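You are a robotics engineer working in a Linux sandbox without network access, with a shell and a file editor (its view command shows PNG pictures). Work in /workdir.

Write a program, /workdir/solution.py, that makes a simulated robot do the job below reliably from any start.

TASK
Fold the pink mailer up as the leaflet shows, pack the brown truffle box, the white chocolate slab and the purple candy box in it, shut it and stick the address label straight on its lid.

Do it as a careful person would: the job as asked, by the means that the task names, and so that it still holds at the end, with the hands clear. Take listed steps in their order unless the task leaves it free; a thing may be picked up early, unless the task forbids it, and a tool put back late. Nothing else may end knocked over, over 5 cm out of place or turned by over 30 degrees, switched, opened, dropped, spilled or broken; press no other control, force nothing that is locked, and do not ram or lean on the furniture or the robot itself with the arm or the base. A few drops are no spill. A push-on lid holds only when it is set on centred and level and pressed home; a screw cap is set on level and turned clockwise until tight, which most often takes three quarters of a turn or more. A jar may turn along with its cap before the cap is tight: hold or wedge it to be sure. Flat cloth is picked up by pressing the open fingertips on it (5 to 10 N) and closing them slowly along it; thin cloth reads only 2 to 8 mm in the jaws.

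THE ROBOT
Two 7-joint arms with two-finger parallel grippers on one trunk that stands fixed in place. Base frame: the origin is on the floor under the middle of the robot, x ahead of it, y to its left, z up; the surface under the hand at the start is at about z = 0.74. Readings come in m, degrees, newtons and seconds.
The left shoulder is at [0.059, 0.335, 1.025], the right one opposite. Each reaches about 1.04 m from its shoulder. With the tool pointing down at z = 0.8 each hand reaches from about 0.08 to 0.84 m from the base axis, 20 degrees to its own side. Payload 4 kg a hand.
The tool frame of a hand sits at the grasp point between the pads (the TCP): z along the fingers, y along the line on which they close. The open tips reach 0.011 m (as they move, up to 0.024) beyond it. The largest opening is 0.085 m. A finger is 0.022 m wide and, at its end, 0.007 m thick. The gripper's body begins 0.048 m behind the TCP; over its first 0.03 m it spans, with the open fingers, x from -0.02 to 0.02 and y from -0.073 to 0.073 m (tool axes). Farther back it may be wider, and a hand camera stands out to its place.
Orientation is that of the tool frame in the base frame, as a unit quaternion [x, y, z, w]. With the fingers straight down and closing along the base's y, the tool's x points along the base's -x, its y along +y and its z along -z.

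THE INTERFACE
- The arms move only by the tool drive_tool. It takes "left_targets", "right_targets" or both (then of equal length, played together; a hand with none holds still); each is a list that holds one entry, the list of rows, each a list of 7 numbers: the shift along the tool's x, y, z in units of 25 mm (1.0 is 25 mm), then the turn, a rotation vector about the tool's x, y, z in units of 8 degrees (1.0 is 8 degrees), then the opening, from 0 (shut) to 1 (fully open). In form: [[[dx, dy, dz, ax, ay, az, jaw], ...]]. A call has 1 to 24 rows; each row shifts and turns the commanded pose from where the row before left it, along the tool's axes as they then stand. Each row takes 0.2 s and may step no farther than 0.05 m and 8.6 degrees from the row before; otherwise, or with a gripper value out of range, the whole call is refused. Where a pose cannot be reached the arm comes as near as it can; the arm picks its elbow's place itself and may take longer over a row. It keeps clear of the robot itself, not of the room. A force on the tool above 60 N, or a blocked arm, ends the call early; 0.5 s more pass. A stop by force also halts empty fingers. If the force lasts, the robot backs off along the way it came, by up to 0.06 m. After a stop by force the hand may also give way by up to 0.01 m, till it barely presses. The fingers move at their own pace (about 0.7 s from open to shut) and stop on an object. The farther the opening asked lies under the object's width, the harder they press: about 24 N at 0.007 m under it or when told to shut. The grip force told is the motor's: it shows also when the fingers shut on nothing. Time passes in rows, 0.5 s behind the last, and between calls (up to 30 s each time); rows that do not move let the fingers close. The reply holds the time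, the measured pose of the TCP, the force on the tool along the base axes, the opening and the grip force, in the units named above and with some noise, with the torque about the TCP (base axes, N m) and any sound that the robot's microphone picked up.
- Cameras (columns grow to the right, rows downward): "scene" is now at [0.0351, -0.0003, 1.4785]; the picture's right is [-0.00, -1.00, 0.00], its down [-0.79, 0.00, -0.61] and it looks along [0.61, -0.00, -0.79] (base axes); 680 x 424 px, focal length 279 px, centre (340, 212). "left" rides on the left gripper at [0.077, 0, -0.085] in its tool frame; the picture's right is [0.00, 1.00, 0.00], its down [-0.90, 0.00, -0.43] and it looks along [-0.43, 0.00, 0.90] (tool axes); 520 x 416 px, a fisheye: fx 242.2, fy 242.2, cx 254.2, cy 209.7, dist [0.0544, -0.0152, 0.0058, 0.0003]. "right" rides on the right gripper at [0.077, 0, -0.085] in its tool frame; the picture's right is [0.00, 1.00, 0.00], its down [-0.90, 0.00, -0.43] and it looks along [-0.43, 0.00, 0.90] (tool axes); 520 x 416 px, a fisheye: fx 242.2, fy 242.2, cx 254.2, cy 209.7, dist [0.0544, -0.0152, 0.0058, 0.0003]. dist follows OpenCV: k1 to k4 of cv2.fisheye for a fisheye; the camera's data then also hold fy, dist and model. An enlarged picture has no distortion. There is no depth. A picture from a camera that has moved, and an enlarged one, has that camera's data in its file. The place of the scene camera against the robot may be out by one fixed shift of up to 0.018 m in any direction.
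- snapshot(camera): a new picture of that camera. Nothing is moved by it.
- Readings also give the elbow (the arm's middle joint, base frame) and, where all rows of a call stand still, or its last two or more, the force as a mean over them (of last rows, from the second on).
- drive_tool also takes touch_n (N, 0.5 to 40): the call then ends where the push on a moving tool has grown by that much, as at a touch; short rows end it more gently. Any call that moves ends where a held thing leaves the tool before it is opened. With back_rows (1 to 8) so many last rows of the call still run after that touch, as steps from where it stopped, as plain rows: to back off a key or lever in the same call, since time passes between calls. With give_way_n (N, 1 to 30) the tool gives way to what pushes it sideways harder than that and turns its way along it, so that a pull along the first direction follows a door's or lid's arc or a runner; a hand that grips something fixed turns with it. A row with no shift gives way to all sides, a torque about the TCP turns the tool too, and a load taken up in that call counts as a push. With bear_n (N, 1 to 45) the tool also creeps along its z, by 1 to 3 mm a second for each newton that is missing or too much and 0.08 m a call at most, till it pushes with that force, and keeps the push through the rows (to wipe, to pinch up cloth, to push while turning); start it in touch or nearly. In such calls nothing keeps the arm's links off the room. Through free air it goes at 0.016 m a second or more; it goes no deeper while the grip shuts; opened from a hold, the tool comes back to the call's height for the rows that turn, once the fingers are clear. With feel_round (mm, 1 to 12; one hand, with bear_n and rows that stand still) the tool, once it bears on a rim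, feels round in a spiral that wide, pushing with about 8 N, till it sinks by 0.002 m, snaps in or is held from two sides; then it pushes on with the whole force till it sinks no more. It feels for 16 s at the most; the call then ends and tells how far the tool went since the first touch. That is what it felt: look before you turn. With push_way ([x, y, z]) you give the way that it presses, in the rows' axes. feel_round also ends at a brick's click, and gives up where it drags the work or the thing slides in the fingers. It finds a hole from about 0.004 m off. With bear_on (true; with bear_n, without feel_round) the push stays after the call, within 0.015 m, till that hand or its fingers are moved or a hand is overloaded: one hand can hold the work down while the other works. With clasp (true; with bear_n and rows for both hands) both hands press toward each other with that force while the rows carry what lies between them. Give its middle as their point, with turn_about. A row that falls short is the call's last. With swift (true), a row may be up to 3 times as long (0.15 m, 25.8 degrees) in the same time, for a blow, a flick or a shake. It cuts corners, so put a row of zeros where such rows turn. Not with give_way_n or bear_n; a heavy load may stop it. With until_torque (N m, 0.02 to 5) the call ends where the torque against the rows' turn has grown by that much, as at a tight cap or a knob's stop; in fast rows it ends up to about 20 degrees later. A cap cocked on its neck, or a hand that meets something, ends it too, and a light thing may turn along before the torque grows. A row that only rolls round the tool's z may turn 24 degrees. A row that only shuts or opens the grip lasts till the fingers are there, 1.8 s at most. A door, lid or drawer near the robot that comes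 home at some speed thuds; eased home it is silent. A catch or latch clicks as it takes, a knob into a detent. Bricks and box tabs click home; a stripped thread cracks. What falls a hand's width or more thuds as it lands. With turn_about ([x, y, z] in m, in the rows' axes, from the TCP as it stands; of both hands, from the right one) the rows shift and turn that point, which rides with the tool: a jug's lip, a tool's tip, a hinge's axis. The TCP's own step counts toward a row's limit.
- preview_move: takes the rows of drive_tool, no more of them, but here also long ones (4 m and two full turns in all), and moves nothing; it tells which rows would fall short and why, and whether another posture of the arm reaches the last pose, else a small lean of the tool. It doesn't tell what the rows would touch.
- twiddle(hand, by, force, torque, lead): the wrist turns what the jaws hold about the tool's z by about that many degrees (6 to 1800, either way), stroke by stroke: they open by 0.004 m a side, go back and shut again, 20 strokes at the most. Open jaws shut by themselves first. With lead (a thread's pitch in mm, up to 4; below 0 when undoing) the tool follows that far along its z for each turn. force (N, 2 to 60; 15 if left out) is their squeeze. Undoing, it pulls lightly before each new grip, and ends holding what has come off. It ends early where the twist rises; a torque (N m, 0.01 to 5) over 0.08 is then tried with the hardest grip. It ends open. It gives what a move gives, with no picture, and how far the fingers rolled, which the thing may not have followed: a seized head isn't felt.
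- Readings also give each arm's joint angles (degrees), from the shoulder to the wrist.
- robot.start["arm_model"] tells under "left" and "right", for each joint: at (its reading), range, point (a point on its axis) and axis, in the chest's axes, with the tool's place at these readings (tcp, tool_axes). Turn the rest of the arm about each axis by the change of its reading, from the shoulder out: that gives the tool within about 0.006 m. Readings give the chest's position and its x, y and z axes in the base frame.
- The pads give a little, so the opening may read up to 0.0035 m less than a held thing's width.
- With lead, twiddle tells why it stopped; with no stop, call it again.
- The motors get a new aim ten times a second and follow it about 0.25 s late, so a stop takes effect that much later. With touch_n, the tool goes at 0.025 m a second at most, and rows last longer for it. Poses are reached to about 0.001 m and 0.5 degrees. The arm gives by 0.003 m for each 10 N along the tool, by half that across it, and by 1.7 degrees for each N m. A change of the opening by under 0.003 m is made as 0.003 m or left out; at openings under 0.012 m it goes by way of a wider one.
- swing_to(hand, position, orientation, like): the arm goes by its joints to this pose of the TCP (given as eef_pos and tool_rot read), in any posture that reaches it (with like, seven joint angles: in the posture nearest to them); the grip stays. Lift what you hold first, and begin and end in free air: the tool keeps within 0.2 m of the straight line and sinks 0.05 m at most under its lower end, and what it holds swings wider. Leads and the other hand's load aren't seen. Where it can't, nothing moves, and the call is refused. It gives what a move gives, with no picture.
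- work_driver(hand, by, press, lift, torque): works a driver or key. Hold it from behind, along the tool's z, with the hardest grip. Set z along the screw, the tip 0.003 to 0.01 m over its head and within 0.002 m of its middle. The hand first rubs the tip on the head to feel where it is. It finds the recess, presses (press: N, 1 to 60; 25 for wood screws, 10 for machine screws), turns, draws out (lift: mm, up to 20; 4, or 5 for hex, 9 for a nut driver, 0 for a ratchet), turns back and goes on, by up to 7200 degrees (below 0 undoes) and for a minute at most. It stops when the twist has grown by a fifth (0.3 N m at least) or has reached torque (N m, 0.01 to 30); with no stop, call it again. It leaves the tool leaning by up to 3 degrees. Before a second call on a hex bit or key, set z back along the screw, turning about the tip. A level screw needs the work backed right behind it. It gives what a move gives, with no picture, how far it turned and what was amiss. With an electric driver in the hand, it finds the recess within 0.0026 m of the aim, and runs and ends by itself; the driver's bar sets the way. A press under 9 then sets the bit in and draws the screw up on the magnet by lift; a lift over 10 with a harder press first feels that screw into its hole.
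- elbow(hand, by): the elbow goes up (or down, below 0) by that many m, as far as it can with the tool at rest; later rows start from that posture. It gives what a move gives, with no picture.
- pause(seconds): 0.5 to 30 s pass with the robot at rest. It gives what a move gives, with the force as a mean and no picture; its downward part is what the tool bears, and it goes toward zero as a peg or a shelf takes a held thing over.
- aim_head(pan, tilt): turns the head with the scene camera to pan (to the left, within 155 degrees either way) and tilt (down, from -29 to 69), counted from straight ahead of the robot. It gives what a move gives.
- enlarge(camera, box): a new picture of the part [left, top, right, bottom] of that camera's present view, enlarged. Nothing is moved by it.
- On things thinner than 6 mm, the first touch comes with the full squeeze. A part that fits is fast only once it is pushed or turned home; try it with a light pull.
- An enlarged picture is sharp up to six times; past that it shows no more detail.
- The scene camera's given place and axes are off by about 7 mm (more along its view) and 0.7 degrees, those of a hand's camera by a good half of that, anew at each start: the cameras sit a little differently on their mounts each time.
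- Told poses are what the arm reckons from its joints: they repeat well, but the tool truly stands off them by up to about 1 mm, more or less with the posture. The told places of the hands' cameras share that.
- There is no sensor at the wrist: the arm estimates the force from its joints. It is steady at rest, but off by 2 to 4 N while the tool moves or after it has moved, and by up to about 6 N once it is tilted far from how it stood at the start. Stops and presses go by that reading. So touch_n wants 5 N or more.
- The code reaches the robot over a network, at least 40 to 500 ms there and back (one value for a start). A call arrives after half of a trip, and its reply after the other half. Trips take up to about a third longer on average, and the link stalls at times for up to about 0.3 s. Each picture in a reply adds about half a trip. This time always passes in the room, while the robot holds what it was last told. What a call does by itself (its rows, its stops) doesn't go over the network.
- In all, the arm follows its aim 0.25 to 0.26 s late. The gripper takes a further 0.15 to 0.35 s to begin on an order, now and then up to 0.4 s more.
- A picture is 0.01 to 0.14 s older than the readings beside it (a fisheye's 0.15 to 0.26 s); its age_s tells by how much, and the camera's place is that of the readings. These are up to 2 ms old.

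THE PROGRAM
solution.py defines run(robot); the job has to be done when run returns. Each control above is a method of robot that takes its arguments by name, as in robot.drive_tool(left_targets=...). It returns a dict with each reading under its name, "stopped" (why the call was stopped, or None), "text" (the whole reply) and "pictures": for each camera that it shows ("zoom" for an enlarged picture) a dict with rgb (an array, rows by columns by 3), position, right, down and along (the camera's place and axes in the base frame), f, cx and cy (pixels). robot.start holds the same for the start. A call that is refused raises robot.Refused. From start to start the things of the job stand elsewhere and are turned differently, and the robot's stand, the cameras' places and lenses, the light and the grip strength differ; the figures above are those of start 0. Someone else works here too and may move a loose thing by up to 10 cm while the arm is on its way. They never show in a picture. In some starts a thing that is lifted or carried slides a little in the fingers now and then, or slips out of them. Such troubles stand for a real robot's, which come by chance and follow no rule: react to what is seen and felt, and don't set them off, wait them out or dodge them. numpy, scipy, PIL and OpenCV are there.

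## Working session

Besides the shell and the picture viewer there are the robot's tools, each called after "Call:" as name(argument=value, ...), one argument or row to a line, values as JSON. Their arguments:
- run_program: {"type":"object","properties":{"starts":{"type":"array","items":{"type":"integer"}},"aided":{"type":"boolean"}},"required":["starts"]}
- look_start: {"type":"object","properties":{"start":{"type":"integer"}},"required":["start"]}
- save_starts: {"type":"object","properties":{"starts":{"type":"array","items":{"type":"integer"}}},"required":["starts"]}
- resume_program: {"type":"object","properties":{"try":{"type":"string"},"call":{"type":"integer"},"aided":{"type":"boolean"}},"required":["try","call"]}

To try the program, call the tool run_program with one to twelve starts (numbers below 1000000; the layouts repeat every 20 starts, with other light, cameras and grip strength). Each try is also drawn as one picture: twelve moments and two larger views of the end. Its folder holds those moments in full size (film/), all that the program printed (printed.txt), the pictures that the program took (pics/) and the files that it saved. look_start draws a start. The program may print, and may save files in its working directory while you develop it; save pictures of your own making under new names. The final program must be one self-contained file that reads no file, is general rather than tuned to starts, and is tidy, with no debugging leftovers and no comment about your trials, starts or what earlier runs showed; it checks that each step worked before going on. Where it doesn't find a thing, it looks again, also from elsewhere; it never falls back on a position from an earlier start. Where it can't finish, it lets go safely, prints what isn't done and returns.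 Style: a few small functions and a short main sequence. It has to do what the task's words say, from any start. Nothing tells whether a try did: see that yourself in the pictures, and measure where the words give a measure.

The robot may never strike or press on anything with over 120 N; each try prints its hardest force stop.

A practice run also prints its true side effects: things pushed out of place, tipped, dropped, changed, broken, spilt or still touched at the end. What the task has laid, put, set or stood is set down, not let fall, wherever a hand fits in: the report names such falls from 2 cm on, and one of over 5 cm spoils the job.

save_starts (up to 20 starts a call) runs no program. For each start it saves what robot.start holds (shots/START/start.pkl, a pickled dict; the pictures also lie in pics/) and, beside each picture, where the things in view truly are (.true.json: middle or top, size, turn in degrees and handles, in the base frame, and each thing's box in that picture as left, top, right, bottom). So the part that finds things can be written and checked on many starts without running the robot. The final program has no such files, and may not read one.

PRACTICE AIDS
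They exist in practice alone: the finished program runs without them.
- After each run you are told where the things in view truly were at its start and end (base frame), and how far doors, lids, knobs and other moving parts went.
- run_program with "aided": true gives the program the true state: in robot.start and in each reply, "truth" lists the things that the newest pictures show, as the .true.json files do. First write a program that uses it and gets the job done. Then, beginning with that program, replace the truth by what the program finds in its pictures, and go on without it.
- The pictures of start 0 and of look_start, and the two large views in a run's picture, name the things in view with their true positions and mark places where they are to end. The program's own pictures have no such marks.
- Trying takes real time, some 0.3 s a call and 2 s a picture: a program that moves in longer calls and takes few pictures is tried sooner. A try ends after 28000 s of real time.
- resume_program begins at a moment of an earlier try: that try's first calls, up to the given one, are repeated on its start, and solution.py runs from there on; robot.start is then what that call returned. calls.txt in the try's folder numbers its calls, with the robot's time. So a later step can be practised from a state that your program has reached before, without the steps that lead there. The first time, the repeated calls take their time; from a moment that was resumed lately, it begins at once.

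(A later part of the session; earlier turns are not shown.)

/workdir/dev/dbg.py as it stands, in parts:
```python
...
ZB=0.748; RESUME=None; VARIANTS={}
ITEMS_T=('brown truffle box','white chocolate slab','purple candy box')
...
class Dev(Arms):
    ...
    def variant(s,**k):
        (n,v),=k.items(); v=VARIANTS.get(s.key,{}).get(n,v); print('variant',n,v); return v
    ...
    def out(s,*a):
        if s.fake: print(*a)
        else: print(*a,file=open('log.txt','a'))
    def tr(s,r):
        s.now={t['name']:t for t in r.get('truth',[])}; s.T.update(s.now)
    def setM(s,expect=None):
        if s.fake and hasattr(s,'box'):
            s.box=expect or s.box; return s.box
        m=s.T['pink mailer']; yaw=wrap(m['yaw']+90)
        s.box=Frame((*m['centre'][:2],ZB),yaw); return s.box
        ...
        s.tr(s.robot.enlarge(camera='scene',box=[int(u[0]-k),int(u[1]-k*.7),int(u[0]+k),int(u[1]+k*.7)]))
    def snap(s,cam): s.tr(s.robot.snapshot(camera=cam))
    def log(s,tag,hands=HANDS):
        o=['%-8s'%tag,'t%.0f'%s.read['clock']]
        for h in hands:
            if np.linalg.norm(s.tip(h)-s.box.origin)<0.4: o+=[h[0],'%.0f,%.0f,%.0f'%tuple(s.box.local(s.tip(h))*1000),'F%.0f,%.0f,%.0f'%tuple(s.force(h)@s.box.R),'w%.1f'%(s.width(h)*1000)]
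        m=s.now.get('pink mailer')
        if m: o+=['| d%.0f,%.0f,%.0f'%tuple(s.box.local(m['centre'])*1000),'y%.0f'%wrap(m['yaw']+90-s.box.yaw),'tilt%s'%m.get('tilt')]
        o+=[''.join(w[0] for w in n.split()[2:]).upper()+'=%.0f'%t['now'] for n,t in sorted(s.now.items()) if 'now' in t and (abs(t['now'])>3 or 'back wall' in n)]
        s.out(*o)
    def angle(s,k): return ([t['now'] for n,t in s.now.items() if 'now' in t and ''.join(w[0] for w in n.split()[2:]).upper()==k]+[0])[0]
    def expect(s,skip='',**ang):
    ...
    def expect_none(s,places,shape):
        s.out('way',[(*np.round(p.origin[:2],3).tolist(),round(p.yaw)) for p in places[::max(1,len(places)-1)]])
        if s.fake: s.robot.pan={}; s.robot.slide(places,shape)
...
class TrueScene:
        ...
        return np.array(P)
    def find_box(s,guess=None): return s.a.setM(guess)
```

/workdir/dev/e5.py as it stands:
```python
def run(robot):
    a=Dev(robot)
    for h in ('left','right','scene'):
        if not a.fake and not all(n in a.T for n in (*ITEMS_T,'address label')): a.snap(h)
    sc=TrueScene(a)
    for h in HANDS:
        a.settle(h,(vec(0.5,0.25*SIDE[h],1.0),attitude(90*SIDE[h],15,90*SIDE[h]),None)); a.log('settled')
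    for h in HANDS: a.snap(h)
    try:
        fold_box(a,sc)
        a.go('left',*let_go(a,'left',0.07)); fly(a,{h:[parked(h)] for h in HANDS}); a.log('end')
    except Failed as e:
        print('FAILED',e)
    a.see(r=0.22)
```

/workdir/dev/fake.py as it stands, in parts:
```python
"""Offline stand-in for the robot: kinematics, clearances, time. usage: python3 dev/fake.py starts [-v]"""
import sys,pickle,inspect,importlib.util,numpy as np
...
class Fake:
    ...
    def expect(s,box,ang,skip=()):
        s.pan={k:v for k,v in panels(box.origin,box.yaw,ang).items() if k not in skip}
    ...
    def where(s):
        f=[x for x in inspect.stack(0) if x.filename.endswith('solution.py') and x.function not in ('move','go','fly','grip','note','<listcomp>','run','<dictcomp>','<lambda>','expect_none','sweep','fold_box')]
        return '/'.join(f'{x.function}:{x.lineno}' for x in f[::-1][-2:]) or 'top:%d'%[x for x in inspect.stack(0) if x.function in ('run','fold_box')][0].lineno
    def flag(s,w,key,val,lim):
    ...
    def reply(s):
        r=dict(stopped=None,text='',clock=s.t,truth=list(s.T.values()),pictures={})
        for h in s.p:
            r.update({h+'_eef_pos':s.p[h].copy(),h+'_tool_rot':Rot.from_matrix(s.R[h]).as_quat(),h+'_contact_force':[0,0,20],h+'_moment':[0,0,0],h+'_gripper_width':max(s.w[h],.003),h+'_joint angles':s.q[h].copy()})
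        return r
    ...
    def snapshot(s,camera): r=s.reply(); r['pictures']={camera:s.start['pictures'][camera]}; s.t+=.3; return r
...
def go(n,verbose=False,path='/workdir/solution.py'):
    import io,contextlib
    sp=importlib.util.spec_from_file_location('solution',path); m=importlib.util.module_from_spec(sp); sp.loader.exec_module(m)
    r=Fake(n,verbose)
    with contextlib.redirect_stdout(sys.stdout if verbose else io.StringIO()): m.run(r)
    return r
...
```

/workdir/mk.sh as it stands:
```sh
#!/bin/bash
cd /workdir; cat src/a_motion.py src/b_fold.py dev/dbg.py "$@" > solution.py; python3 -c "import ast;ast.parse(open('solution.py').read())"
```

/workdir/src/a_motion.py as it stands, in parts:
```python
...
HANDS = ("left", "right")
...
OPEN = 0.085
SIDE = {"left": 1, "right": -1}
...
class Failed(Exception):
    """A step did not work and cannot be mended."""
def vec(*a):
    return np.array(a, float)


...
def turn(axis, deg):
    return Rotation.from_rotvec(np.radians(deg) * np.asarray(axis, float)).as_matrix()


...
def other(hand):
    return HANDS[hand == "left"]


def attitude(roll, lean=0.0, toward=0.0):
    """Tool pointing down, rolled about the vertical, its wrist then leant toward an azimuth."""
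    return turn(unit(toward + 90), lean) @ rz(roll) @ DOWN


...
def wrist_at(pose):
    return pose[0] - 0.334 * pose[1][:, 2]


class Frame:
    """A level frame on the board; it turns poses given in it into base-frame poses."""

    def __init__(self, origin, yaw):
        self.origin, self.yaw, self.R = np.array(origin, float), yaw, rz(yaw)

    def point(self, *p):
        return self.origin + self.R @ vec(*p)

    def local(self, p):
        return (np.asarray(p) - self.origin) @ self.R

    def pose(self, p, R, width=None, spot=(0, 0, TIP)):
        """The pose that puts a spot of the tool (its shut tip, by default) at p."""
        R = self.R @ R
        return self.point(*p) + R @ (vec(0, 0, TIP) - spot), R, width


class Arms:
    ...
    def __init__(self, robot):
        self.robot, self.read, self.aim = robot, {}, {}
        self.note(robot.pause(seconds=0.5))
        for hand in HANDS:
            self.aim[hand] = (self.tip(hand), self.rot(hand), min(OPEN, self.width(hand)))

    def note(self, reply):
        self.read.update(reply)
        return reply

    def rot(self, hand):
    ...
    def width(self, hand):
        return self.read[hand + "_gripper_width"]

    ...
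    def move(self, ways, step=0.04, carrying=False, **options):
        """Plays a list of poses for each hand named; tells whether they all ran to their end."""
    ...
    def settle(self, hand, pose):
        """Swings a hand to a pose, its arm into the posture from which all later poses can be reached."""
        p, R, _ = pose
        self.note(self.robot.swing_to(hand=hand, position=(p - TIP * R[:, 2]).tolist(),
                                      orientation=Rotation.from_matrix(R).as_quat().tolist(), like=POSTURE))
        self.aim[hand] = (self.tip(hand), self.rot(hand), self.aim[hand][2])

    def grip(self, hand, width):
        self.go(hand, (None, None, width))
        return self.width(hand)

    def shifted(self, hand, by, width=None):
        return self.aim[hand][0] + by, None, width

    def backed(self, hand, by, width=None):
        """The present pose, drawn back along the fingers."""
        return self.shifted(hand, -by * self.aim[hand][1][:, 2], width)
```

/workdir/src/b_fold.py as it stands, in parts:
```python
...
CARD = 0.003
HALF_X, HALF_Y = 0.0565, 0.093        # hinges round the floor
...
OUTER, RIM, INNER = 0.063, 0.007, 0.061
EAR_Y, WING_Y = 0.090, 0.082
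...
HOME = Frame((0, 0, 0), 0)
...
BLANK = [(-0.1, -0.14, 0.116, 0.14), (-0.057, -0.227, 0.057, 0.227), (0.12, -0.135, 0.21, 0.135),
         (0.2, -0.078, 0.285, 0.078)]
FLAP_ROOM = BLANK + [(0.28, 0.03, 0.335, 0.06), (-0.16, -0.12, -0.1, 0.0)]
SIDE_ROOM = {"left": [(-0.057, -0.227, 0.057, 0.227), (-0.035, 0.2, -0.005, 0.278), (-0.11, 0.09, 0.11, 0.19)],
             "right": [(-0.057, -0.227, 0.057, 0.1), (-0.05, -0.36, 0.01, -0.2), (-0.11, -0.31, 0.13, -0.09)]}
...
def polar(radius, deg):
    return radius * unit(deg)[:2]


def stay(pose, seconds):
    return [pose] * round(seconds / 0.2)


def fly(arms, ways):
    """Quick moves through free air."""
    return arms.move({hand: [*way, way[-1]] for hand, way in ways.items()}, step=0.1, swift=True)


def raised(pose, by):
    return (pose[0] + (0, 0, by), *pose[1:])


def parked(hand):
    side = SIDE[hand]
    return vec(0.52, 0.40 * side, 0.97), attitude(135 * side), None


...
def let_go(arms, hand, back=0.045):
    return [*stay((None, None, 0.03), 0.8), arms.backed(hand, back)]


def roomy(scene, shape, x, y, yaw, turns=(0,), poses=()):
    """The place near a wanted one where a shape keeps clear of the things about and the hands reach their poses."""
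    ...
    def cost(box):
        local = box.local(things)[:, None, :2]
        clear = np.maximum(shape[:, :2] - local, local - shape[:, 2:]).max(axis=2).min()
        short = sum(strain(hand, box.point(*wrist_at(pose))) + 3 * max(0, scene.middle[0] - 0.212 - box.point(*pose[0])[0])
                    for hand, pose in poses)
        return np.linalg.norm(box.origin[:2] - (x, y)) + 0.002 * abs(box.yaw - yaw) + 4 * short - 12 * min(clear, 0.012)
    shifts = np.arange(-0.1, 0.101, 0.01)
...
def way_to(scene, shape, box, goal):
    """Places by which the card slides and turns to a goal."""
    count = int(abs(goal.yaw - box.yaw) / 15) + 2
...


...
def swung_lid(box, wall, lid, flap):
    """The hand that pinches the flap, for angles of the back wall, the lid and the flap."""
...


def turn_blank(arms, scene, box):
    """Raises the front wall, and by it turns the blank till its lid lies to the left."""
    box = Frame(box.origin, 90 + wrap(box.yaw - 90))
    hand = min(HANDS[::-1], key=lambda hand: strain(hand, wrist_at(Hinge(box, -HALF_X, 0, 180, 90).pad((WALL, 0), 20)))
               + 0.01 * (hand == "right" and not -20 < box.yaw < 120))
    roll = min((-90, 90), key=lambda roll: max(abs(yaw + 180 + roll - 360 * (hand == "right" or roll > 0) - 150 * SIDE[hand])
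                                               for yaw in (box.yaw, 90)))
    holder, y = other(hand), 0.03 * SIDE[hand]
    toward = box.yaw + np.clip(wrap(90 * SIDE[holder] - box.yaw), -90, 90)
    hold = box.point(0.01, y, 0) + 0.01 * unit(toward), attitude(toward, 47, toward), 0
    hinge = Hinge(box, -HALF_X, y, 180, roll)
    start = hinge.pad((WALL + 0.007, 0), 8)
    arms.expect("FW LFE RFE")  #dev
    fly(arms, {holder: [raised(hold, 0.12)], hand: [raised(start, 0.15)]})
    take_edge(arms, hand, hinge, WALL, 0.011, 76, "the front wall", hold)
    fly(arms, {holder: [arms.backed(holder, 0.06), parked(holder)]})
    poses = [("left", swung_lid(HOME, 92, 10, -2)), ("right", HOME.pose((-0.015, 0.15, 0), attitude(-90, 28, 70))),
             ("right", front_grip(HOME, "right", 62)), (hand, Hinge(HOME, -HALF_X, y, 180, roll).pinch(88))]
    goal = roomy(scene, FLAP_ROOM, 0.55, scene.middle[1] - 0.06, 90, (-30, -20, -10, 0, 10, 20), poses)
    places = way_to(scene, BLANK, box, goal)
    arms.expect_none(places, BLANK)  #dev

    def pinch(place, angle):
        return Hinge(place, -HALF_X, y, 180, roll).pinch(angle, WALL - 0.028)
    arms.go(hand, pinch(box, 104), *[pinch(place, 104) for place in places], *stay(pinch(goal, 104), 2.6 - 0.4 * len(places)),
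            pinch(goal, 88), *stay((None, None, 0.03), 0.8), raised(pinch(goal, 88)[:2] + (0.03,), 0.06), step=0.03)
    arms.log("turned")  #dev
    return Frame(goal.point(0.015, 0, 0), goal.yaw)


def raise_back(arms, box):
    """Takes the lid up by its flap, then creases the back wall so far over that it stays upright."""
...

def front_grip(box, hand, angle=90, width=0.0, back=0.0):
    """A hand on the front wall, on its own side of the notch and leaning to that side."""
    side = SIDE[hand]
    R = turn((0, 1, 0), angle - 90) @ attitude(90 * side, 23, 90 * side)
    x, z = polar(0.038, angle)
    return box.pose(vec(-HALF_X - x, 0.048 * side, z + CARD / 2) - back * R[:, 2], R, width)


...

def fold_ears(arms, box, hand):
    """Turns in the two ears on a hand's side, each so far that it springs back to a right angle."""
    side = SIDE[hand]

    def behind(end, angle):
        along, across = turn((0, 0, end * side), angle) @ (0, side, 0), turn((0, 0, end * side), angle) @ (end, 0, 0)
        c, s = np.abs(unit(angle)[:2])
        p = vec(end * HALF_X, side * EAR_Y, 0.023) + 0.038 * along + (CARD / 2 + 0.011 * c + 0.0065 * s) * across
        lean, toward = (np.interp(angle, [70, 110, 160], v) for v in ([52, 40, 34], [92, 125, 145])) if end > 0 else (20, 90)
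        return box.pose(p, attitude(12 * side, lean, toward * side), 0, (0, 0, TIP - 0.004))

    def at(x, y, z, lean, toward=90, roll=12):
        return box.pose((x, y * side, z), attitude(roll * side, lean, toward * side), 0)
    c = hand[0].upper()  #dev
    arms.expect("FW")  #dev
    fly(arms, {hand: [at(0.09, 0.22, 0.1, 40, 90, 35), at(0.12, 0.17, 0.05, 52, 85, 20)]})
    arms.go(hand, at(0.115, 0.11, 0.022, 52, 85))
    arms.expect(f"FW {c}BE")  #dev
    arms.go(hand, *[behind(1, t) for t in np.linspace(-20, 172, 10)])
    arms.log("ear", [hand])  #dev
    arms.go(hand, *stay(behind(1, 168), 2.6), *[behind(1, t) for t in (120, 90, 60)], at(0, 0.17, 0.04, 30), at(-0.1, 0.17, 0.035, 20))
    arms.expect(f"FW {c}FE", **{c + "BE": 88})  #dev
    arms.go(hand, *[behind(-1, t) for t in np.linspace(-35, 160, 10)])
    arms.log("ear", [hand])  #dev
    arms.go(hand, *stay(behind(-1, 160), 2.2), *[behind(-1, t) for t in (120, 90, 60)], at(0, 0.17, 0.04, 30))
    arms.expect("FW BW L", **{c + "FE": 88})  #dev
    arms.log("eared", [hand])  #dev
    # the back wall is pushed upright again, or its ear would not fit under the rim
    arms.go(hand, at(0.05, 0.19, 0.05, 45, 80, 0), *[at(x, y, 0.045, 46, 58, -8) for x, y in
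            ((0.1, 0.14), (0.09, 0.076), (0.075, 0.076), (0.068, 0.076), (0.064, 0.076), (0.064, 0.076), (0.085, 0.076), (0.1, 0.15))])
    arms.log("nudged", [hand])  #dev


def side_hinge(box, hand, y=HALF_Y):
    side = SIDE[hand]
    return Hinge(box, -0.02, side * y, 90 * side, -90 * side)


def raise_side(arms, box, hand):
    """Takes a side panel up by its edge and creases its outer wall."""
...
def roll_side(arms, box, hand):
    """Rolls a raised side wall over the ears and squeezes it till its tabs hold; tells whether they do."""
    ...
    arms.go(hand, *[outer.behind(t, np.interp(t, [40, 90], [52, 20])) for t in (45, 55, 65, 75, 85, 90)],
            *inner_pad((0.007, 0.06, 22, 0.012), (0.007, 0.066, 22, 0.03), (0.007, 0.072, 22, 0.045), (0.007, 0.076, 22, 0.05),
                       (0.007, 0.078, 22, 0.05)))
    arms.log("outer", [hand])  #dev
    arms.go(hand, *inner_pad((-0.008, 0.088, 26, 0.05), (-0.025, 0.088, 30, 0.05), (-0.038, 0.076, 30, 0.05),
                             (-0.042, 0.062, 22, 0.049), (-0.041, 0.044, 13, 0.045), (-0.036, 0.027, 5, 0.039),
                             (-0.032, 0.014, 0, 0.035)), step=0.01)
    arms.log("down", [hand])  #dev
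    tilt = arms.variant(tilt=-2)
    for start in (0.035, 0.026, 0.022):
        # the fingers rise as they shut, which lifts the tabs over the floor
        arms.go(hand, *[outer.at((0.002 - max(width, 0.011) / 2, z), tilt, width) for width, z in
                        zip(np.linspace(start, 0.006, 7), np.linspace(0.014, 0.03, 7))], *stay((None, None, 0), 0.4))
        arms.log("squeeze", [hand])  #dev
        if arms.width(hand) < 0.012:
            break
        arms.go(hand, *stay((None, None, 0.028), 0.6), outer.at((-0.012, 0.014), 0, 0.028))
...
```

```bash
cd /workdir; for s in 0 11 19 4; do echo "== $s"; grep -E "^(eared|nudged|up|outer|down|squeeze|open|rim|locked|NOTE)" runs/036_start$s/log.txt | cut -c1-200 | sed 's/tilt0//; s/ \+/ /g'; done; sed -n 6,9p runs/036_start19/log.txt | cut -c1-150
```

```text
== 0
eared t107 l -1,171,41 F-0,-1,-1 w0.0 | d0,0,1 y0 FW=89 LBE=91 LFE=88
nudged t111 l 99,150,45 F-0,3,-2 w0.0 | d0,0,1 y0 BW=92 FW=89 LBE=91
up t127 l -20,133,91 F-0,0,0 w30.0 | d1,-1,1 y-1 BW=91 FW=89 LBE=91 LFE=88 LIW=16 LOW=55
outer t134 l -20,122,68 F-0,1,-1 w50.0 | d0,0,1 y0 BW=91 FW=89 LBE=91 LFE=89 LIW=18 LOW=88
down t137 l -20,77,16 F-1,1,4 w35.6 | d0,0,1 y0 BW=91 FW=89 LBE=90 LFE=90 LIW=50 LOW=90 LWT=99
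squeeze t140 l -20,90,30 F-0,2,-7 w9.7 | d1,-0,6 y-1 tilt3 BW=90 FW=91 LBE=90 LFE=90 LIW=109 LOW=90 LWT=71
open t144 l -20,88,102 F-2,-1,-1 w30.5 | d0,1,1 y0 FW=89 LBE=90 LFE=90 LIW=103 LOW=90 LWT=76
NOTE t147 heard: click, click []
rim t147 l -21,87,65 F-4,4,17 w0.0 | d0,1,1 y0 FW=89 LBE=90 LFE=90 LIW=93 LOW=90 LWT=86
locked1 t148 l -21,88,111 F-1,1,-0 w0.0 | d0,1,1 y0 FW=89 LBE=90 LFE=90 LIW=93 LOW=90 LWT=87
eared t180 r -1,-170,41 F-2,0,-2 w0.0 | d0,0,2 y0 FW=90 LBE=90 LFE=90 LIW=93 LOW=90 LWT=86 RFE=89
nudged t184 r 99,-149,45 F-1,1,-1 w0.0 | d-1,-0,2 y0 FW=90 LBE=90 LFE=90 LIW=93 LOW=90 LWT=86 RBE=95
up t200 r -21,-134,91 F-1,-0,-4 w30.0 | d1,1,2 y0 FW=90 LFE=90 LIW=93 LOW=90 LWT=86 RFE=89 RIW=15 ROW=54
outer t206 r -21,-122,68 F1,-1,-1 w49.7 | d1,0,2 y0 FW=90 LFE=90 LIW=93 LOW=90 LWT=86 RFE=89 RIW=18 ROW=87 RWT=3
down t210 r -21,-78,15 F-1,1,-2 w35.1 | d1,0,2 y0 FW=90 LFE=90 LIW=93 LOW=90 LWT=86 RBE=94 RFE=90 RIW=53 ROW=90 RWT=99
squeeze t213 r -21,-90,30 F1,-1,-9 w9.7 | d1,-1,5 y0 tilt2 FW=90 LFE=90 LIW=93 LOW=90 LWT=86 RBE=90 RFE=90 RIW=110 ROW=90 RWT=70
open t217 r -21,-88,102 F-1,1,-2 w30.5 | d0,-1,2 y0 tilt1 FW=90 LFE=90 LIW=93 LOW=90 LWT=86 RFE=90 RIW=103 ROW=90 RWT=76
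NOTE t219 heard: click, click []
rim t219 r -21,-87,66 F-3,-4,16 w0.0 | d0,-1,1 y0 FW=89 LFE=90 LIW=93 LOW=90 LWT=86 RBE=90 RFE=90 RIW=93 ROW=90 RWT=86
locked1 t220 r -21,-88,112 F1,-0,-2 w0.0 | d0,-1,2 y0 FW=90 LBE=90 LFE=90 LIW=93 LOW=90 LWT=86 RFE=90 RIW=93 RWT=86
== 11
eared t110 l -1,170,41 F1,0,-0 w0.0 | d0,0,1 y-1 FW=89 LBE=90 LFE=90
nudged t114 l 99,149,46 F1,-0,-1 w0.0 | d0,0,1 y-1 BW=92 FW=89 LBE=90
up t130 l -21,133,92 F-0,-1,0 w30.1 | d1,-0,1 y0 FW=89 LBE=90 LFE=90 LIW=16 LOW=55
outer t138 l -22,121,67 F1,1,-0 w49.6 | d-0,-1,1 y0 FW=89 LBE=90 LFE=90 LIW=21 LOW=87 LWT=3
NOTE t142 stopped in row 14 (left hand): the held thing left the tool; the commanded pose is now the measured one []
down t143 l -19,78,15 F0,-1,2 w34.7 | d1,-1,2 y-1 BW=82 FW=88 LBE=90 LFE=90 LIW=88 LOW=89 LWT=65
squeeze t150 l -20,91,30 F0,2,-4 w9.1 | d0,1,6 y0 tilt3 FW=89 LBE=90 LFE=90 LIW=119 LOW=90 LWT=61
open t154 l -20,89,103 F-0,-0,-1 w29.6 | d0,2,4 y0 tilt2 FW=89 LBE=88 LFE=89 LIW=70 LOW=52 LWT=35
rim t157 l -19,84,66 F-2,-2,15 w0.0 | d0,0,1 y0 FW=89 LBE=97 LFE=89 LIW=80 LOW=54 LWT=38
locked1 t158 l -19,88,112 F-0,-2,-0 w0.0 | d0,0,2 y0 FW=89 LBE=90 LFE=89 LIW=70 LOW=51 LWT=35
== 19
eared t101 l -1,170,41 F1,-1,1 w0.0 | d0,0,1 y0 FW=89 LBE=91 LFE=88
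nudged t105 l 98,150,46 F1,-1,-1 w0.0 | d0,0,1 y0 BW=92 FW=89 LBE=91
up t120 l -21,134,92 F-0,-2,1 w30.1 | d0,1,1 y0 FW=89 LBE=91 LFE=88 LIW=16 LLW=4 LOW=54
outer t127 l -21,122,69 F0,-0,-1 w50.5 | d1,-1,1 y0 FW=89 LBE=91 LFE=89 LIW=20 LLW=4 LOW=86
down t131 l -22,78,15 F-1,-2,2 w35.3 | d1,-0,1 y0 BW=82 FW=89 LBE=89 LFE=89 LIW=91 LLW=4 LOW=88 LWT=63
squeeze t139 l -21,89,30 F-0,-1,-7 w9.3 | d1,-0,3 y0 tilt1 BW=82 FW=89 LBE=90 LFE=90 LIW=120 LLW=4 LOW=90 LWT=60
open t141 l -21,88,103 F-1,-1,0 w30.1 | d0,0,1 y0 FW=89 LBE=88 LFE=88 LIW=70 LLW=4 LOW=52 LWT=32
rim t144 l -21,84,67 F-2,-1,16 w0.0 | d0,0,1 y0 FW=89 LBE=94 LFE=88 LIW=82 LLW=4 LOW=52 LWT=36
locked1 t145 l -22,88,113 F-1,-1,0 w0.0 | d0,0,1 y0 FW=89 LBE=90 LFE=88 LIW=70 LLW=4 LOW=50 LWT=33
== 4
eared t121 l 1,169,40 F-2,-3,2 w0.0 | d0,1,1 y0 FW=89 LBE=92 LFE=89
nudged t125 l 100,149,45 F-3,-5,2 w0.0 | d0,1,1 y0 BW=92 FW=89 LBE=92
up t143 l -20,134,91 F-3,-1,1 w29.9 | d0,0,1 y0 FW=89 LBE=92 LFE=89 LIW=16 LOW=54
outer t150 l -20,122,67 F-4,-1,3 w50.5 | d1,-1,1 y0 FW=89 LBE=92 LFE=89 LIW=21 LOW=87 LWT=3
down t154 l -19,78,15 F-0,-2,2 w35.7 | d1,-1,1 y0 BW=83 FW=89 LBE=89 LFE=89 LIW=70 LOW=89 LWT=82
squeeze t156 l -20,89,30 F-1,-0,-3 w9.6 | d1,-1,5 y0 tilt2 BW=83 FW=89 LBE=90 LFE=90 LIW=111 LOW=90 LWT=69
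open t160 l -20,88,101 F1,-2,1 w29.9 | d0,0,1 y0 FW=89 LBE=88 LFE=89 LIW=61 LOW=51 LWT=43
rim t163 l -20,83,66 F-3,-2,19 w0.0 | d0,0,1 y0 FW=89 LBE=97 LFE=89 LIW=70 LOW=53 LWT=48
locked1 t164 l -19,87,111 F-0,-1,1 w0.0 | d0,0,1 y0 FW=89 LBE=90 LFE=89 LIW=61 LOW=50 LWT=43
turned   t32 l 91,-174,96 F0,-1,-1 w30.1 | d80,-99,1 y119 tilt0 BW=-0 FW=58
lift     t40 l 241,49,39 F11,-1,7 w52.1 r -15,150,7 F-7,2,34 w0.0 | d-1,0,2 y0 tilt0 BW=-0 FW=58 TF=44
pinch    t44 l 242,52,22 F-4,0,1 w2.8 r -15,150,7 F-6,2,35 w0.0 | d-1,0,1 y0 tilt0 BW=-0 FW=58 TF=44
swing    t49 l 27,52,198 F1,2,-1 w3.1 r -14,150,7 F-5,1,34 w0.0 | d-1,-1,6 y0 tilt0 BW=95 FW=58 LOW=-5 LWT=5 L=6
```

```bash
cd /workdir
grep -n "heard" runs/036_start0/printed.txt runs/036_start0/calls.txt | head -3
python3 - <<'E'
s=open('src/b_fold.py').read()
old=s[s.index("def front_grip("):s.index("def fold_ears(")]
new='''def front_grip(box, angle=90, width=0.0, back=0.0):
    """The right hand on the front wall, on its own side of the notch and leaning to that side."""
    R = turn((0, 1, 0), angle - 90) @ attitude(-90, 23, -90)
    x, z = polar(0.038, angle)
    return box.pose(vec(-HALF_X - x, -0.048, z + CARD / 2) - back * R[:, 2], R, width)


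def side_grip(box, hand="left", width=0.0, up=0.0):
    """A hand astride the finished wall on its side."""
    return box.pose((-0.025, SIDE[hand] * (HALF_Y - RIM / 2), 0.026 + up), attitude(0, 12, 180), width)


def slide_for(arms, scene, box, worker, grip):
    """Slides the box in one hand's grip to where the other hand has room to work."""
    side, hand = SIDE[worker], other(worker)
    poses = [(hand, grip(HOME)), (worker, HOME.pose((0.02, 0.06 * side, 0.02), attitude(0, 34, 145 * side))),
             (worker, HOME.pose((-0.09, 0.12 * side, 0.02), attitude(0, 20, 90 * side))),
             (worker, HOME.pose((-0.02, 0.08 * side, 0.1), attitude(0, 14, -90 * side)))]
    goal = roomy(scene, SIDE_ROOM[worker], 0.45, scene.middle[1] + 0.04 - 0.045 * side, 3 * side, (0, 9 * side, -6 * side), poses)
    shape = BLANK[:2] if worker == "left" else SIDE_ROOM[worker][:1]
    places = way_to(scene, shape, box, goal)
    arms.expect_none(places, shape)  #dev
    arms.go(hand, *[grip(place) for place in places], raised(grip(goal), -0.009), step=0.03)
    arms.log("carried")  #dev
    return goal


def take_front(arms, scene, box):
    """Pinches the front wall, stands it up and turns the box by it till the lid is at the far side."""
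    fly(arms, {"left": [box.pose((0.24, 0.06, 0.16), attitude(90, 25, 0), 0)],
               "right": [arms.backed("right", 0.07), *[front_grip(box, 62, 0.04, back) for back in (0.08, 0.045)]]})
    arms.settle("left", parked("left"))
    arms.expect("FW")  #dev
    arms.go("right", front_grip(box, 62, 0.04), *stay(front_grip(box, 62), 1.0))
    arms.log("pinch")  #dev
    if not 0.0015 < arms.width("right") < 0.005:
        raise Failed("no hold on the front wall")
    return slide_for(arms, scene, box, "left", front_grip)


def hold_ears(arms, box, hand):
    """Pinches the tips of both ears on a side and presses them to the floor, which keeps front and back upright."""
    def at(z, width):
        return box.pose((0.008, SIDE[hand] * EAR_Y, z), attitude(0, 25, 180), width)
    c = hand[0].upper()  #dev
    arms.expect(f"FW {c}FE {c}BE", FW=90, **{c + "FE": 90})  #dev
    arms.go(hand, box.pose((-0.01, SIDE[hand] * 0.14, 0.085), attitude(0, 20, 150 * SIDE[hand]), 0.03), at(0.085, 0.03),
            at(0.05, 0.03), at(0.017, 0.03), *stay(at(0.017, 0), 1.0))
    arms.log("ears")  #dev
    if not 0.0015 < arms.width(hand) < 0.005:
        raise Failed("no hold on the ears")
    arms.go(hand, *[at(z, 0) for z in (0.01, 0.003, -0.004, -0.009)])
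    arms.log("held")  #dev


def take_side(arms, scene, box):
    """Takes the box over by its finished left wall and makes room for the right hand."""
    arms.expect("FW LOW LWT LIW LFE LBE RFE RBE")  #dev
    arms.go("left", side_grip(box, "left", 0.03, 0.07), side_grip(box, "left", 0.03), *stay(side_grip(box), 0.8), step=0.025)
    arms.log("astride")  #dev
    if not 0.007 < arms.width("left") < 0.013:
        raise Failed("no hold on the left wall")
    release(arms, box, "right")
    return slide_for(arms, scene, box, "right", side_grip)


def release(arms, box, hand):
    """Opens a hand that holds a wall and takes it up and out to its side."""
    side = SIDE[hand]
    arms.go(hand, arms.shifted(hand, (0, 0, 0.009)), *stay((None, None, 0.025), 0.6), arms.backed(hand, 0.04), arms.backed(hand, 0.085))
    fly(arms, {hand: [box.pose((-0.04, 0.18 * side, 0.13), attitude(20 * side, 20, 100 * side), 0)]})


'''
s=s.replace(old,new)
old=s[s.index('    arms.expect("FW BW L", **{c + "FE": 88})'):s.index("def side_hinge(")]
s=s.replace(old,'''    arms.expect("FW", **{c + "FE": 88})  #dev
    arms.log("eared", [hand])  #dev


''')
old=s[s.index("    tilt = arms.variant(tilt=-2)"):]
new='''    clicks = arms.clicks
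    for start in (0.035, 0.026, 0.022):
        # the fingers rise as they shut, which lifts the tabs over the floor
        arms.go(hand, *[outer.at((0.002 - max(width, 0.011) / 2, z), 0, width) for width, z in
                        zip(np.linspace(start, 0, 7), np.linspace(0.014, 0.028, 7))], outer.at((-RIM / 2, 0.028), 0, 0),
                *stay(outer.at((-RIM / 2, 0.021), 0, 0), 0.4))
        arms.log("squeeze", [hand])  #dev
        if arms.width(hand) < 0.012:
            break
        arms.go(hand, *stay((None, None, 0.028), 0.6), outer.at((-0.012, 0.014), 0, 0.028))
    arms.go(hand, *stay((None, None, 0.025), 0.6), outer.at((-0.004, 0.095), 0, 0.025))
    arms.log("open", [hand])  #dev
    arms.go(hand, *stay(outer.at((-0.005, 0.09), 0, 0), 0.4), outer.at((-0.005, 0.07), 0, 0))
    for depth in (0.054, 0.046):
        arms.go(hand, *stay(outer.at((-0.005, depth), 0, 0), 0.4), step=0.006)
        arms.log("rim", [hand])  #dev
        if arms.clicks > clicks:
            break
    arms.go(hand, outer.at((-0.005, 0.11), 0, 0))
    arms.expect("FW", **{c + "OW": 90, c + "IW": 90, c + "WT": 90})  #dev
    arms.clicks += arms.fake  #dev
    return arms.clicks > clicks


def fold_side(arms, scene, box, hand):
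    raise_side(arms, box, hand)
    for attempt in range(2):
        box = scene.find_box(box)
        if roll_side(arms, box, hand):
            return box
    raise Failed("a side wall did not lock")


def fold_box(arms, scene):
    box = scene.find_box(turn_blank(arms, scene, scene.find_box()))
    raise_back(arms, box)
    box = scene.find_box(take_front(arms, scene, scene.find_box(box)))
    for hand in HANDS:
        fold_ears(arms, box, hand)
        box = scene.find_box(box)
        hold_ears(arms, box, hand)
        release(arms, box, other(hand))
    box = fold_side(arms, scene, scene.find_box(box), "left")
    return fold_side(arms, scene, scene.find_box(take_side(arms, scene, box)), "right")
'''
s=s.replace(old,new)
s=s.replace('("right", front_grip(HOME, "right", 62))','("right", front_grip(HOME, 62))')
open('src/b_fold.py','w').write(s)
a=open('src/a_motion.py').read()
a=a.replace("self.robot, self.read, self.aim = robot, {}, {}","self.robot, self.read, self.aim, self.clicks = robot, {}, {}, 0")
a=a.replace("        self.read.update(reply)\n","        self.read.update(reply)\n        self.clicks += reply[\"text\"].count(\"click\")\n")
open('src/a_motion.py','w').write(a)
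f=open('dev/fake.py').read()
f=f.replace("h+'_gripper_width':max(s.w[h],.003)","h+'_gripper_width':max(s.w[h],.0095 if 'take_side' in s.where() else .003)")
f=f.replace("or 'top:%d'%[x for x in inspect.stack(0) if x.function in ('run','fold_box')][0].lineno","or 'top:%d'%([x.lineno for x in inspect.stack(0) if x.function in ('run','fold_box')]+[0])[0]")
open('dev/fake.py','w').write(f)
d=open('dev/dbg.py').read()
d=d.replace("        s.out(*o)\n","""        l=s.now.get('pink mailer lid') or s.now.get('pink mailer left lid wing') or s.now.get('pink mailer right lid wing')
        if l and m and not any(x.startswith('BW') for x in o):
            q=Frame(m['centre'],m['yaw']+90).local(l['centre']); o+=['bw~%.0f'%np.degrees(np.arctan2(q[2],q[0]-.0565))]
        s.out(*[x for x in o if x!='tilt0'])
""")
open('dev/dbg.py','w').write(d)
e=open('dev/e5.py').read()
e=e.replace("a.go('left',*let_go(a,'left',0.07)); fly(a,{h:[parked(h)] for h in HANDS}); a.log('end')","a.log('end')")
open('dev/e5.py','w').write(e)
E
./mk.sh dev/e5.py && time python3 dev/fake.py all
```

```text
time [212, 212, 213, 210, 214, 213, 214, 216, 213, 210, 214, 211, 214, 214, 211, 214, 212, 212, 214, 208]
take_edge:302/lift_edge:279 | left low 1 [4, 6, 7, 10, 15, 16, 18, 0, 2, 5, 8, 9, 12, 13, 17]
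fold_ears:469 | right link-label feeder -35 ALL
fold_ears:471 | right body-label feeder -5 [13, 18, 6, 7, 12, 3, 5, 17, 9, 4, 10, 2, 0, 8, 19, 1, 15, 14, 11]
fold_ears:471 | right body-address label 2 [13, 9, 15, 7, 18, 0, 6, 3, 10, 4, 2, 12, 8, 19, 5, 17]
release:449 | left tip-LFE -2 ALL
release:449 | left tip-LBE -3 ALL
release:449 | left palm-LFE -0 ALL
take_edge:302/lift_edge:279 | right low 1 [1, 3, 11, 14, 19]
take_edge:302/lift_edge:279 | right link-BW 1 [1, 19]
fold_ears:471 | left link-white chocolate slab 8 [1]
fold_ears:468 | right link-address label -2 [9, 13, 1]
take_edge:303/scoop:290 | left knuckle-brown truffle box 2 [4, 19]
take_edge:303/scoop:290 | left link-white chocolate slab 5 [6, 9]
take_front:409 | right j7 margin 3 [7]
take_front:413 | right wrist-leaflet 0 [7]
fold_ears:471 | right palm-label feeder -10 [16, 17, 13, 9]
fold_ears:471 | right block-label feeder -8 [16, 9]
raise_back:358 | arms 107 [11]
sweep60 | arms 107 [11]
sweep75 | arms 107 [11]
sweep92 | arms 107 [11]
fold_ears:468 | right knuckle-label feeder -22 [16]
fold_ears:471 | right palm-address label -10 [16]
fold_ears:471 | right block-address label -5 [16]
take_edge:302/lift_edge:279 | left link-BW 1 [17]
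take_edge:303/scoop:290 | left link-brown truffle box 7 [19]
raise_back:364 | left j4 20 [19]
real	1m31.324s
user	2m50.522s
sys	0m4.657s
```

```bash
cd /workdir && python3 - <<'E'
s=open('src/b_fold.py').read()
s=s.replace("""    fly(arms, {hand: [at(0.09, 0.22, 0.1, 40, 90, 35), at(0.12, 0.17, 0.05, 52, 85, 20)]})
    arms.go(hand, at(0.115, 0.11, 0.022, 52, 85))
""","""    fly(arms, {hand: [at(0.04, 0.2, 0.14, 30, 90, 25), at(0.115, 0.16, 0.1, 40, 85, 12)]})
    arms.go(hand, at(0.115, 0.125, 0.065, 43, 85), at(0.115, 0.11, 0.022, 43, 85))
""")
s=s.replace("+ 0.038 * along +","+ np.interp(angle, [30, 80], [0.043, 0.038]) * along +").replace("([52, 40, 34], [92, 125, 145])","([44, 38, 34], [92, 125, 145])")
s=s.replace("(-0.035, 0.2, -0.005, 0.278), (-0.11, 0.09, 0.11, 0.19)]","(-0.035, 0.2, -0.005, 0.278), (-0.11, 0.09, 0.11, 0.19),\n                      (0.03, -0.24, 0.13, -0.09)]")
s=s.replace("""at(0, 0.17, 0.04, 30), at(-0.1, 0.17, 0.035, 20))""","""at(0, 0.16, 0.045, 25), at(-0.1, 0.165, 0.035, 20))""").replace("at(0, 0.17, 0.04, 30))","at(0, 0.15, 0.05, 22))")
s=s.replace('''    side = SIDE[hand]
    arms.go(hand, arms.shifted(hand, (0, 0, 0.009))''','''    side = SIDE[hand]
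    arms.expect("FW LFE LBE RFE RBE")  #dev
    arms.go(hand, arms.shifted(hand, (0, 0, 0.009))''')
s=s.replace("""    poses = [("left", swung_lid(HOME, 92, 10, -2)),""","""    poses = [("left", swung_lid(HOME, 92, 10, -2)),""")
s=s.replace("""+ 3 * max(0, scene.middle[0] - 0.212 - box.point(*pose[0])[0])
""","""+ 3 * max(0, scene.middle[0] - 0.212 - box.point(*pose[0])[0])
                    + max(0, box.point(*wrist_at(pose))[0] - scene.middle[0] - 0.2)
""")
s=s.replace('("right", front_grip(HOME, 62))','("right", front_grip(HOME, 62, 0, 0.06))')
open('src/b_fold.py','w').write(s)
E
./mk.sh dev/e5.py && time python3 dev/fake.py all
```

```text
time [212, 211, 213, 209, 214, 213, 214, 213, 213, 210, 214, 210, 214, 214, 209, 214, 212, 211, 214, 208]
take_edge:304/lift_edge:281 | left low 1 [4, 6, 7, 10, 15, 16, 18, 0, 2, 5, 8, 9, 12, 13, 17]
fold_ears:476 | left link-LLW 2 ALL
fold_ears:474 | right body-label feeder 6 [3, 11, 6, 18, 12, 7, 17, 9, 5, 1, 15, 4, 10, 8, 2, 0, 19]
fold_ears:476 | right link-RLW 2 ALL
take_edge:304/lift_edge:281 | right low 1 [1, 3, 11, 14, 19]
take_edge:304/lift_edge:281 | right link-BW 1 [1, 19]
fold_ears:476 | right link-label feeder 4 [1, 3, 11, 6, 18, 7, 12, 17, 5]
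turn_blank:342 | card-white chocolate slab 4 [4]
take_edge:305/scoop:292 | left link-brown truffle box 6 [4, 19]
take_edge:305/scoop:292 | left link-white chocolate slab 8 [6]
take_edge:304/lift_edge:281 | left tip-purple candy box 9 [7]
take_edge:305/scoop:292 | left tip-purple candy box 9 [7]
take_edge:305/scoop:292 | left knuckle-purple candy box 2 [7]
take_edge:305/scoop:292 | left knuckle-white chocolate slab 4 [9]
raise_back:360 | arms 107 [11]
sweep60 | arms 107 [11]
sweep75 | arms 107 [11]
sweep92 | arms 107 [11]
take_edge:304/lift_edge:281 | left link-BW 1 [17]
take_edge:305/scoop:292 | left knuckle-brown truffle box 2 [19]
raise_back:366 | left j4 20 [19]
real	1m33.389s
user	2m55.163s
sys	0m4.880s
```

```bash
cd /workdir && python3 - <<'E'
a=open('src/a_motion.py').read()
a=a.replace('''class Frame:''','''def viewing(point, R, distance):
    """The pose from which a hand's camera sees a point at a distance, clear of the open fingers."""
    return point - R @ (distance * vec(-0.225, 0, 0.974) + (0.077, 0, -0.109)), R, OPEN


class Frame:''')
open('src/a_motion.py','w').write(a)
s=open('src/b_fold.py').read()
s=s.replace('''    box = scene.find_box(turn_blank(arms, scene, scene.find_box()))
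''','''    box = turn_blank(arms, scene, scene.find_box())
    fly(arms, {"left": [viewing(box.point(0.1, 0, 0), attitude(box.yaw + 90, 18, 150), 0.36)], "right": [parked("right")]})
    box = scene.find_box(box, "turned")
''')
s=s.replace('''    box = fold_side(arms, scene, scene.find_box(box), "left")
''','''    fly(arms, {"left": [viewing(box.point(0, 0.13, 0), attitude(box.yaw + 20, 10, 90), 0.27)]})
    box = fold_side(arms, scene, scene.find_box(box, "eared"), "left")
''')
open('src/b_fold.py','w').write(s)
d=open('dev/dbg.py').read()
d=d.replace("    def find_box(s,guess=None): return s.a.setM(guess)","""    def find_box(s,guess=None,tag=None):
        if tag: s.a.keep('left',tag)
        return s.a.setM(guess)""")
d=d.replace("    def snap(s,cam):","""    def keep(s,cam,tag):
        r=s.robot.snapshot(camera=cam); s.tr(r)
        if not s.fake:
            import pickle; pickle.dump(dict(pic=r['pictures'][cam],T=dict(s.T),now=s.now,read={k:v for k,v in s.read.items() if k not in('pictures','truth')}),open(f'view_{tag}.pkl','wb'))
    def snap(s,cam):""")
open('dev/dbg.py','w').write(d)
open('dev/e5.py','w').write('''def survey(a):
    a.settle('right',viewing(vec(.5,-.38,.8),attitude(-180,10,-170),.36)); a.keep('right','feeder')
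    a.settle('left',viewing(vec(.52,0.02,ZB),attitude(180,20,150),.48)); a.keep('left','wide'); a.keep('scene','scene')
    for h in ('left','right','scene'):
        if not a.fake and not all(n in a.T for n in (*ITEMS_T,'address label')): a.snap(h)
    sc=TrueScene(a); box=a.setM()
    fly(a,{'left':[viewing(vec(*sc.middle,ZB)+(0,0.25,0),attitude(100,8,150),.42)]}); a.keep('left','items')
    fly(a,{'left':[viewing(box.point(.07,0,0),attitude(20,15,110),.38)]}); a.keep('left','blank')
    return sc
def run(robot):
    a=Dev(robot); sc=survey(a)
    try:
        box=fold_box(a,sc); a.log('end')
        a.expect('FW LOW LWT LIW LFE LBE')
        a.move({'right':[parked('right')],'left':[a.shifted('left',(0,0,.009)),*stay((None,None,.025),.6),a.backed('left',.08)]})
        fly(a,{'left':[viewing(box.point(0,0,.03),attitude(box.yaw,10,150),.3)]}); a.keep('left','open')
    except Failed as e:
        print('FAILED',e)
''')
E
./mk.sh dev/e5.py && time python3 dev/fake.py all | grep -v -E "take_edge|sweep"
```

```text
time [225, 228, 226, 225, 228, 226, 228, 227, 227, 224, 228, 226, 228, 227, 224, 227, 226, 225, 228, 223]
turn_blank:340 | right j2 3 [6, 7, 18, 12, 4, 10, 5, 13, 8, 15, 0, 2, 16]
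fold_ears:481 | left link-LLW 2 ALL
fold_ears:479 | right body-label feeder 6 [3, 17, 5, 6, 11, 12, 18, 9, 7, 1, 15, 2, 4, 10, 8, 19, 0]
fold_ears:481 | right link-RLW 2 ALL
survey:658 | left j2 6 [12, 14, 1, 5, 6, 7, 17, 18, 11, 8, 13, 15, 4, 9, 10]
fold_ears:481 | right link-label feeder 4 [1, 3, 11, 17, 5, 12, 6, 18, 7]
turn_blank:347 | card-white chocolate slab 4 [4]
raise_back:365 | arms 101 [11]
raise_back:371 | left j4 20 [19]
real	1m30.138s
user	2m55.343s
sys	0m1.703s
```

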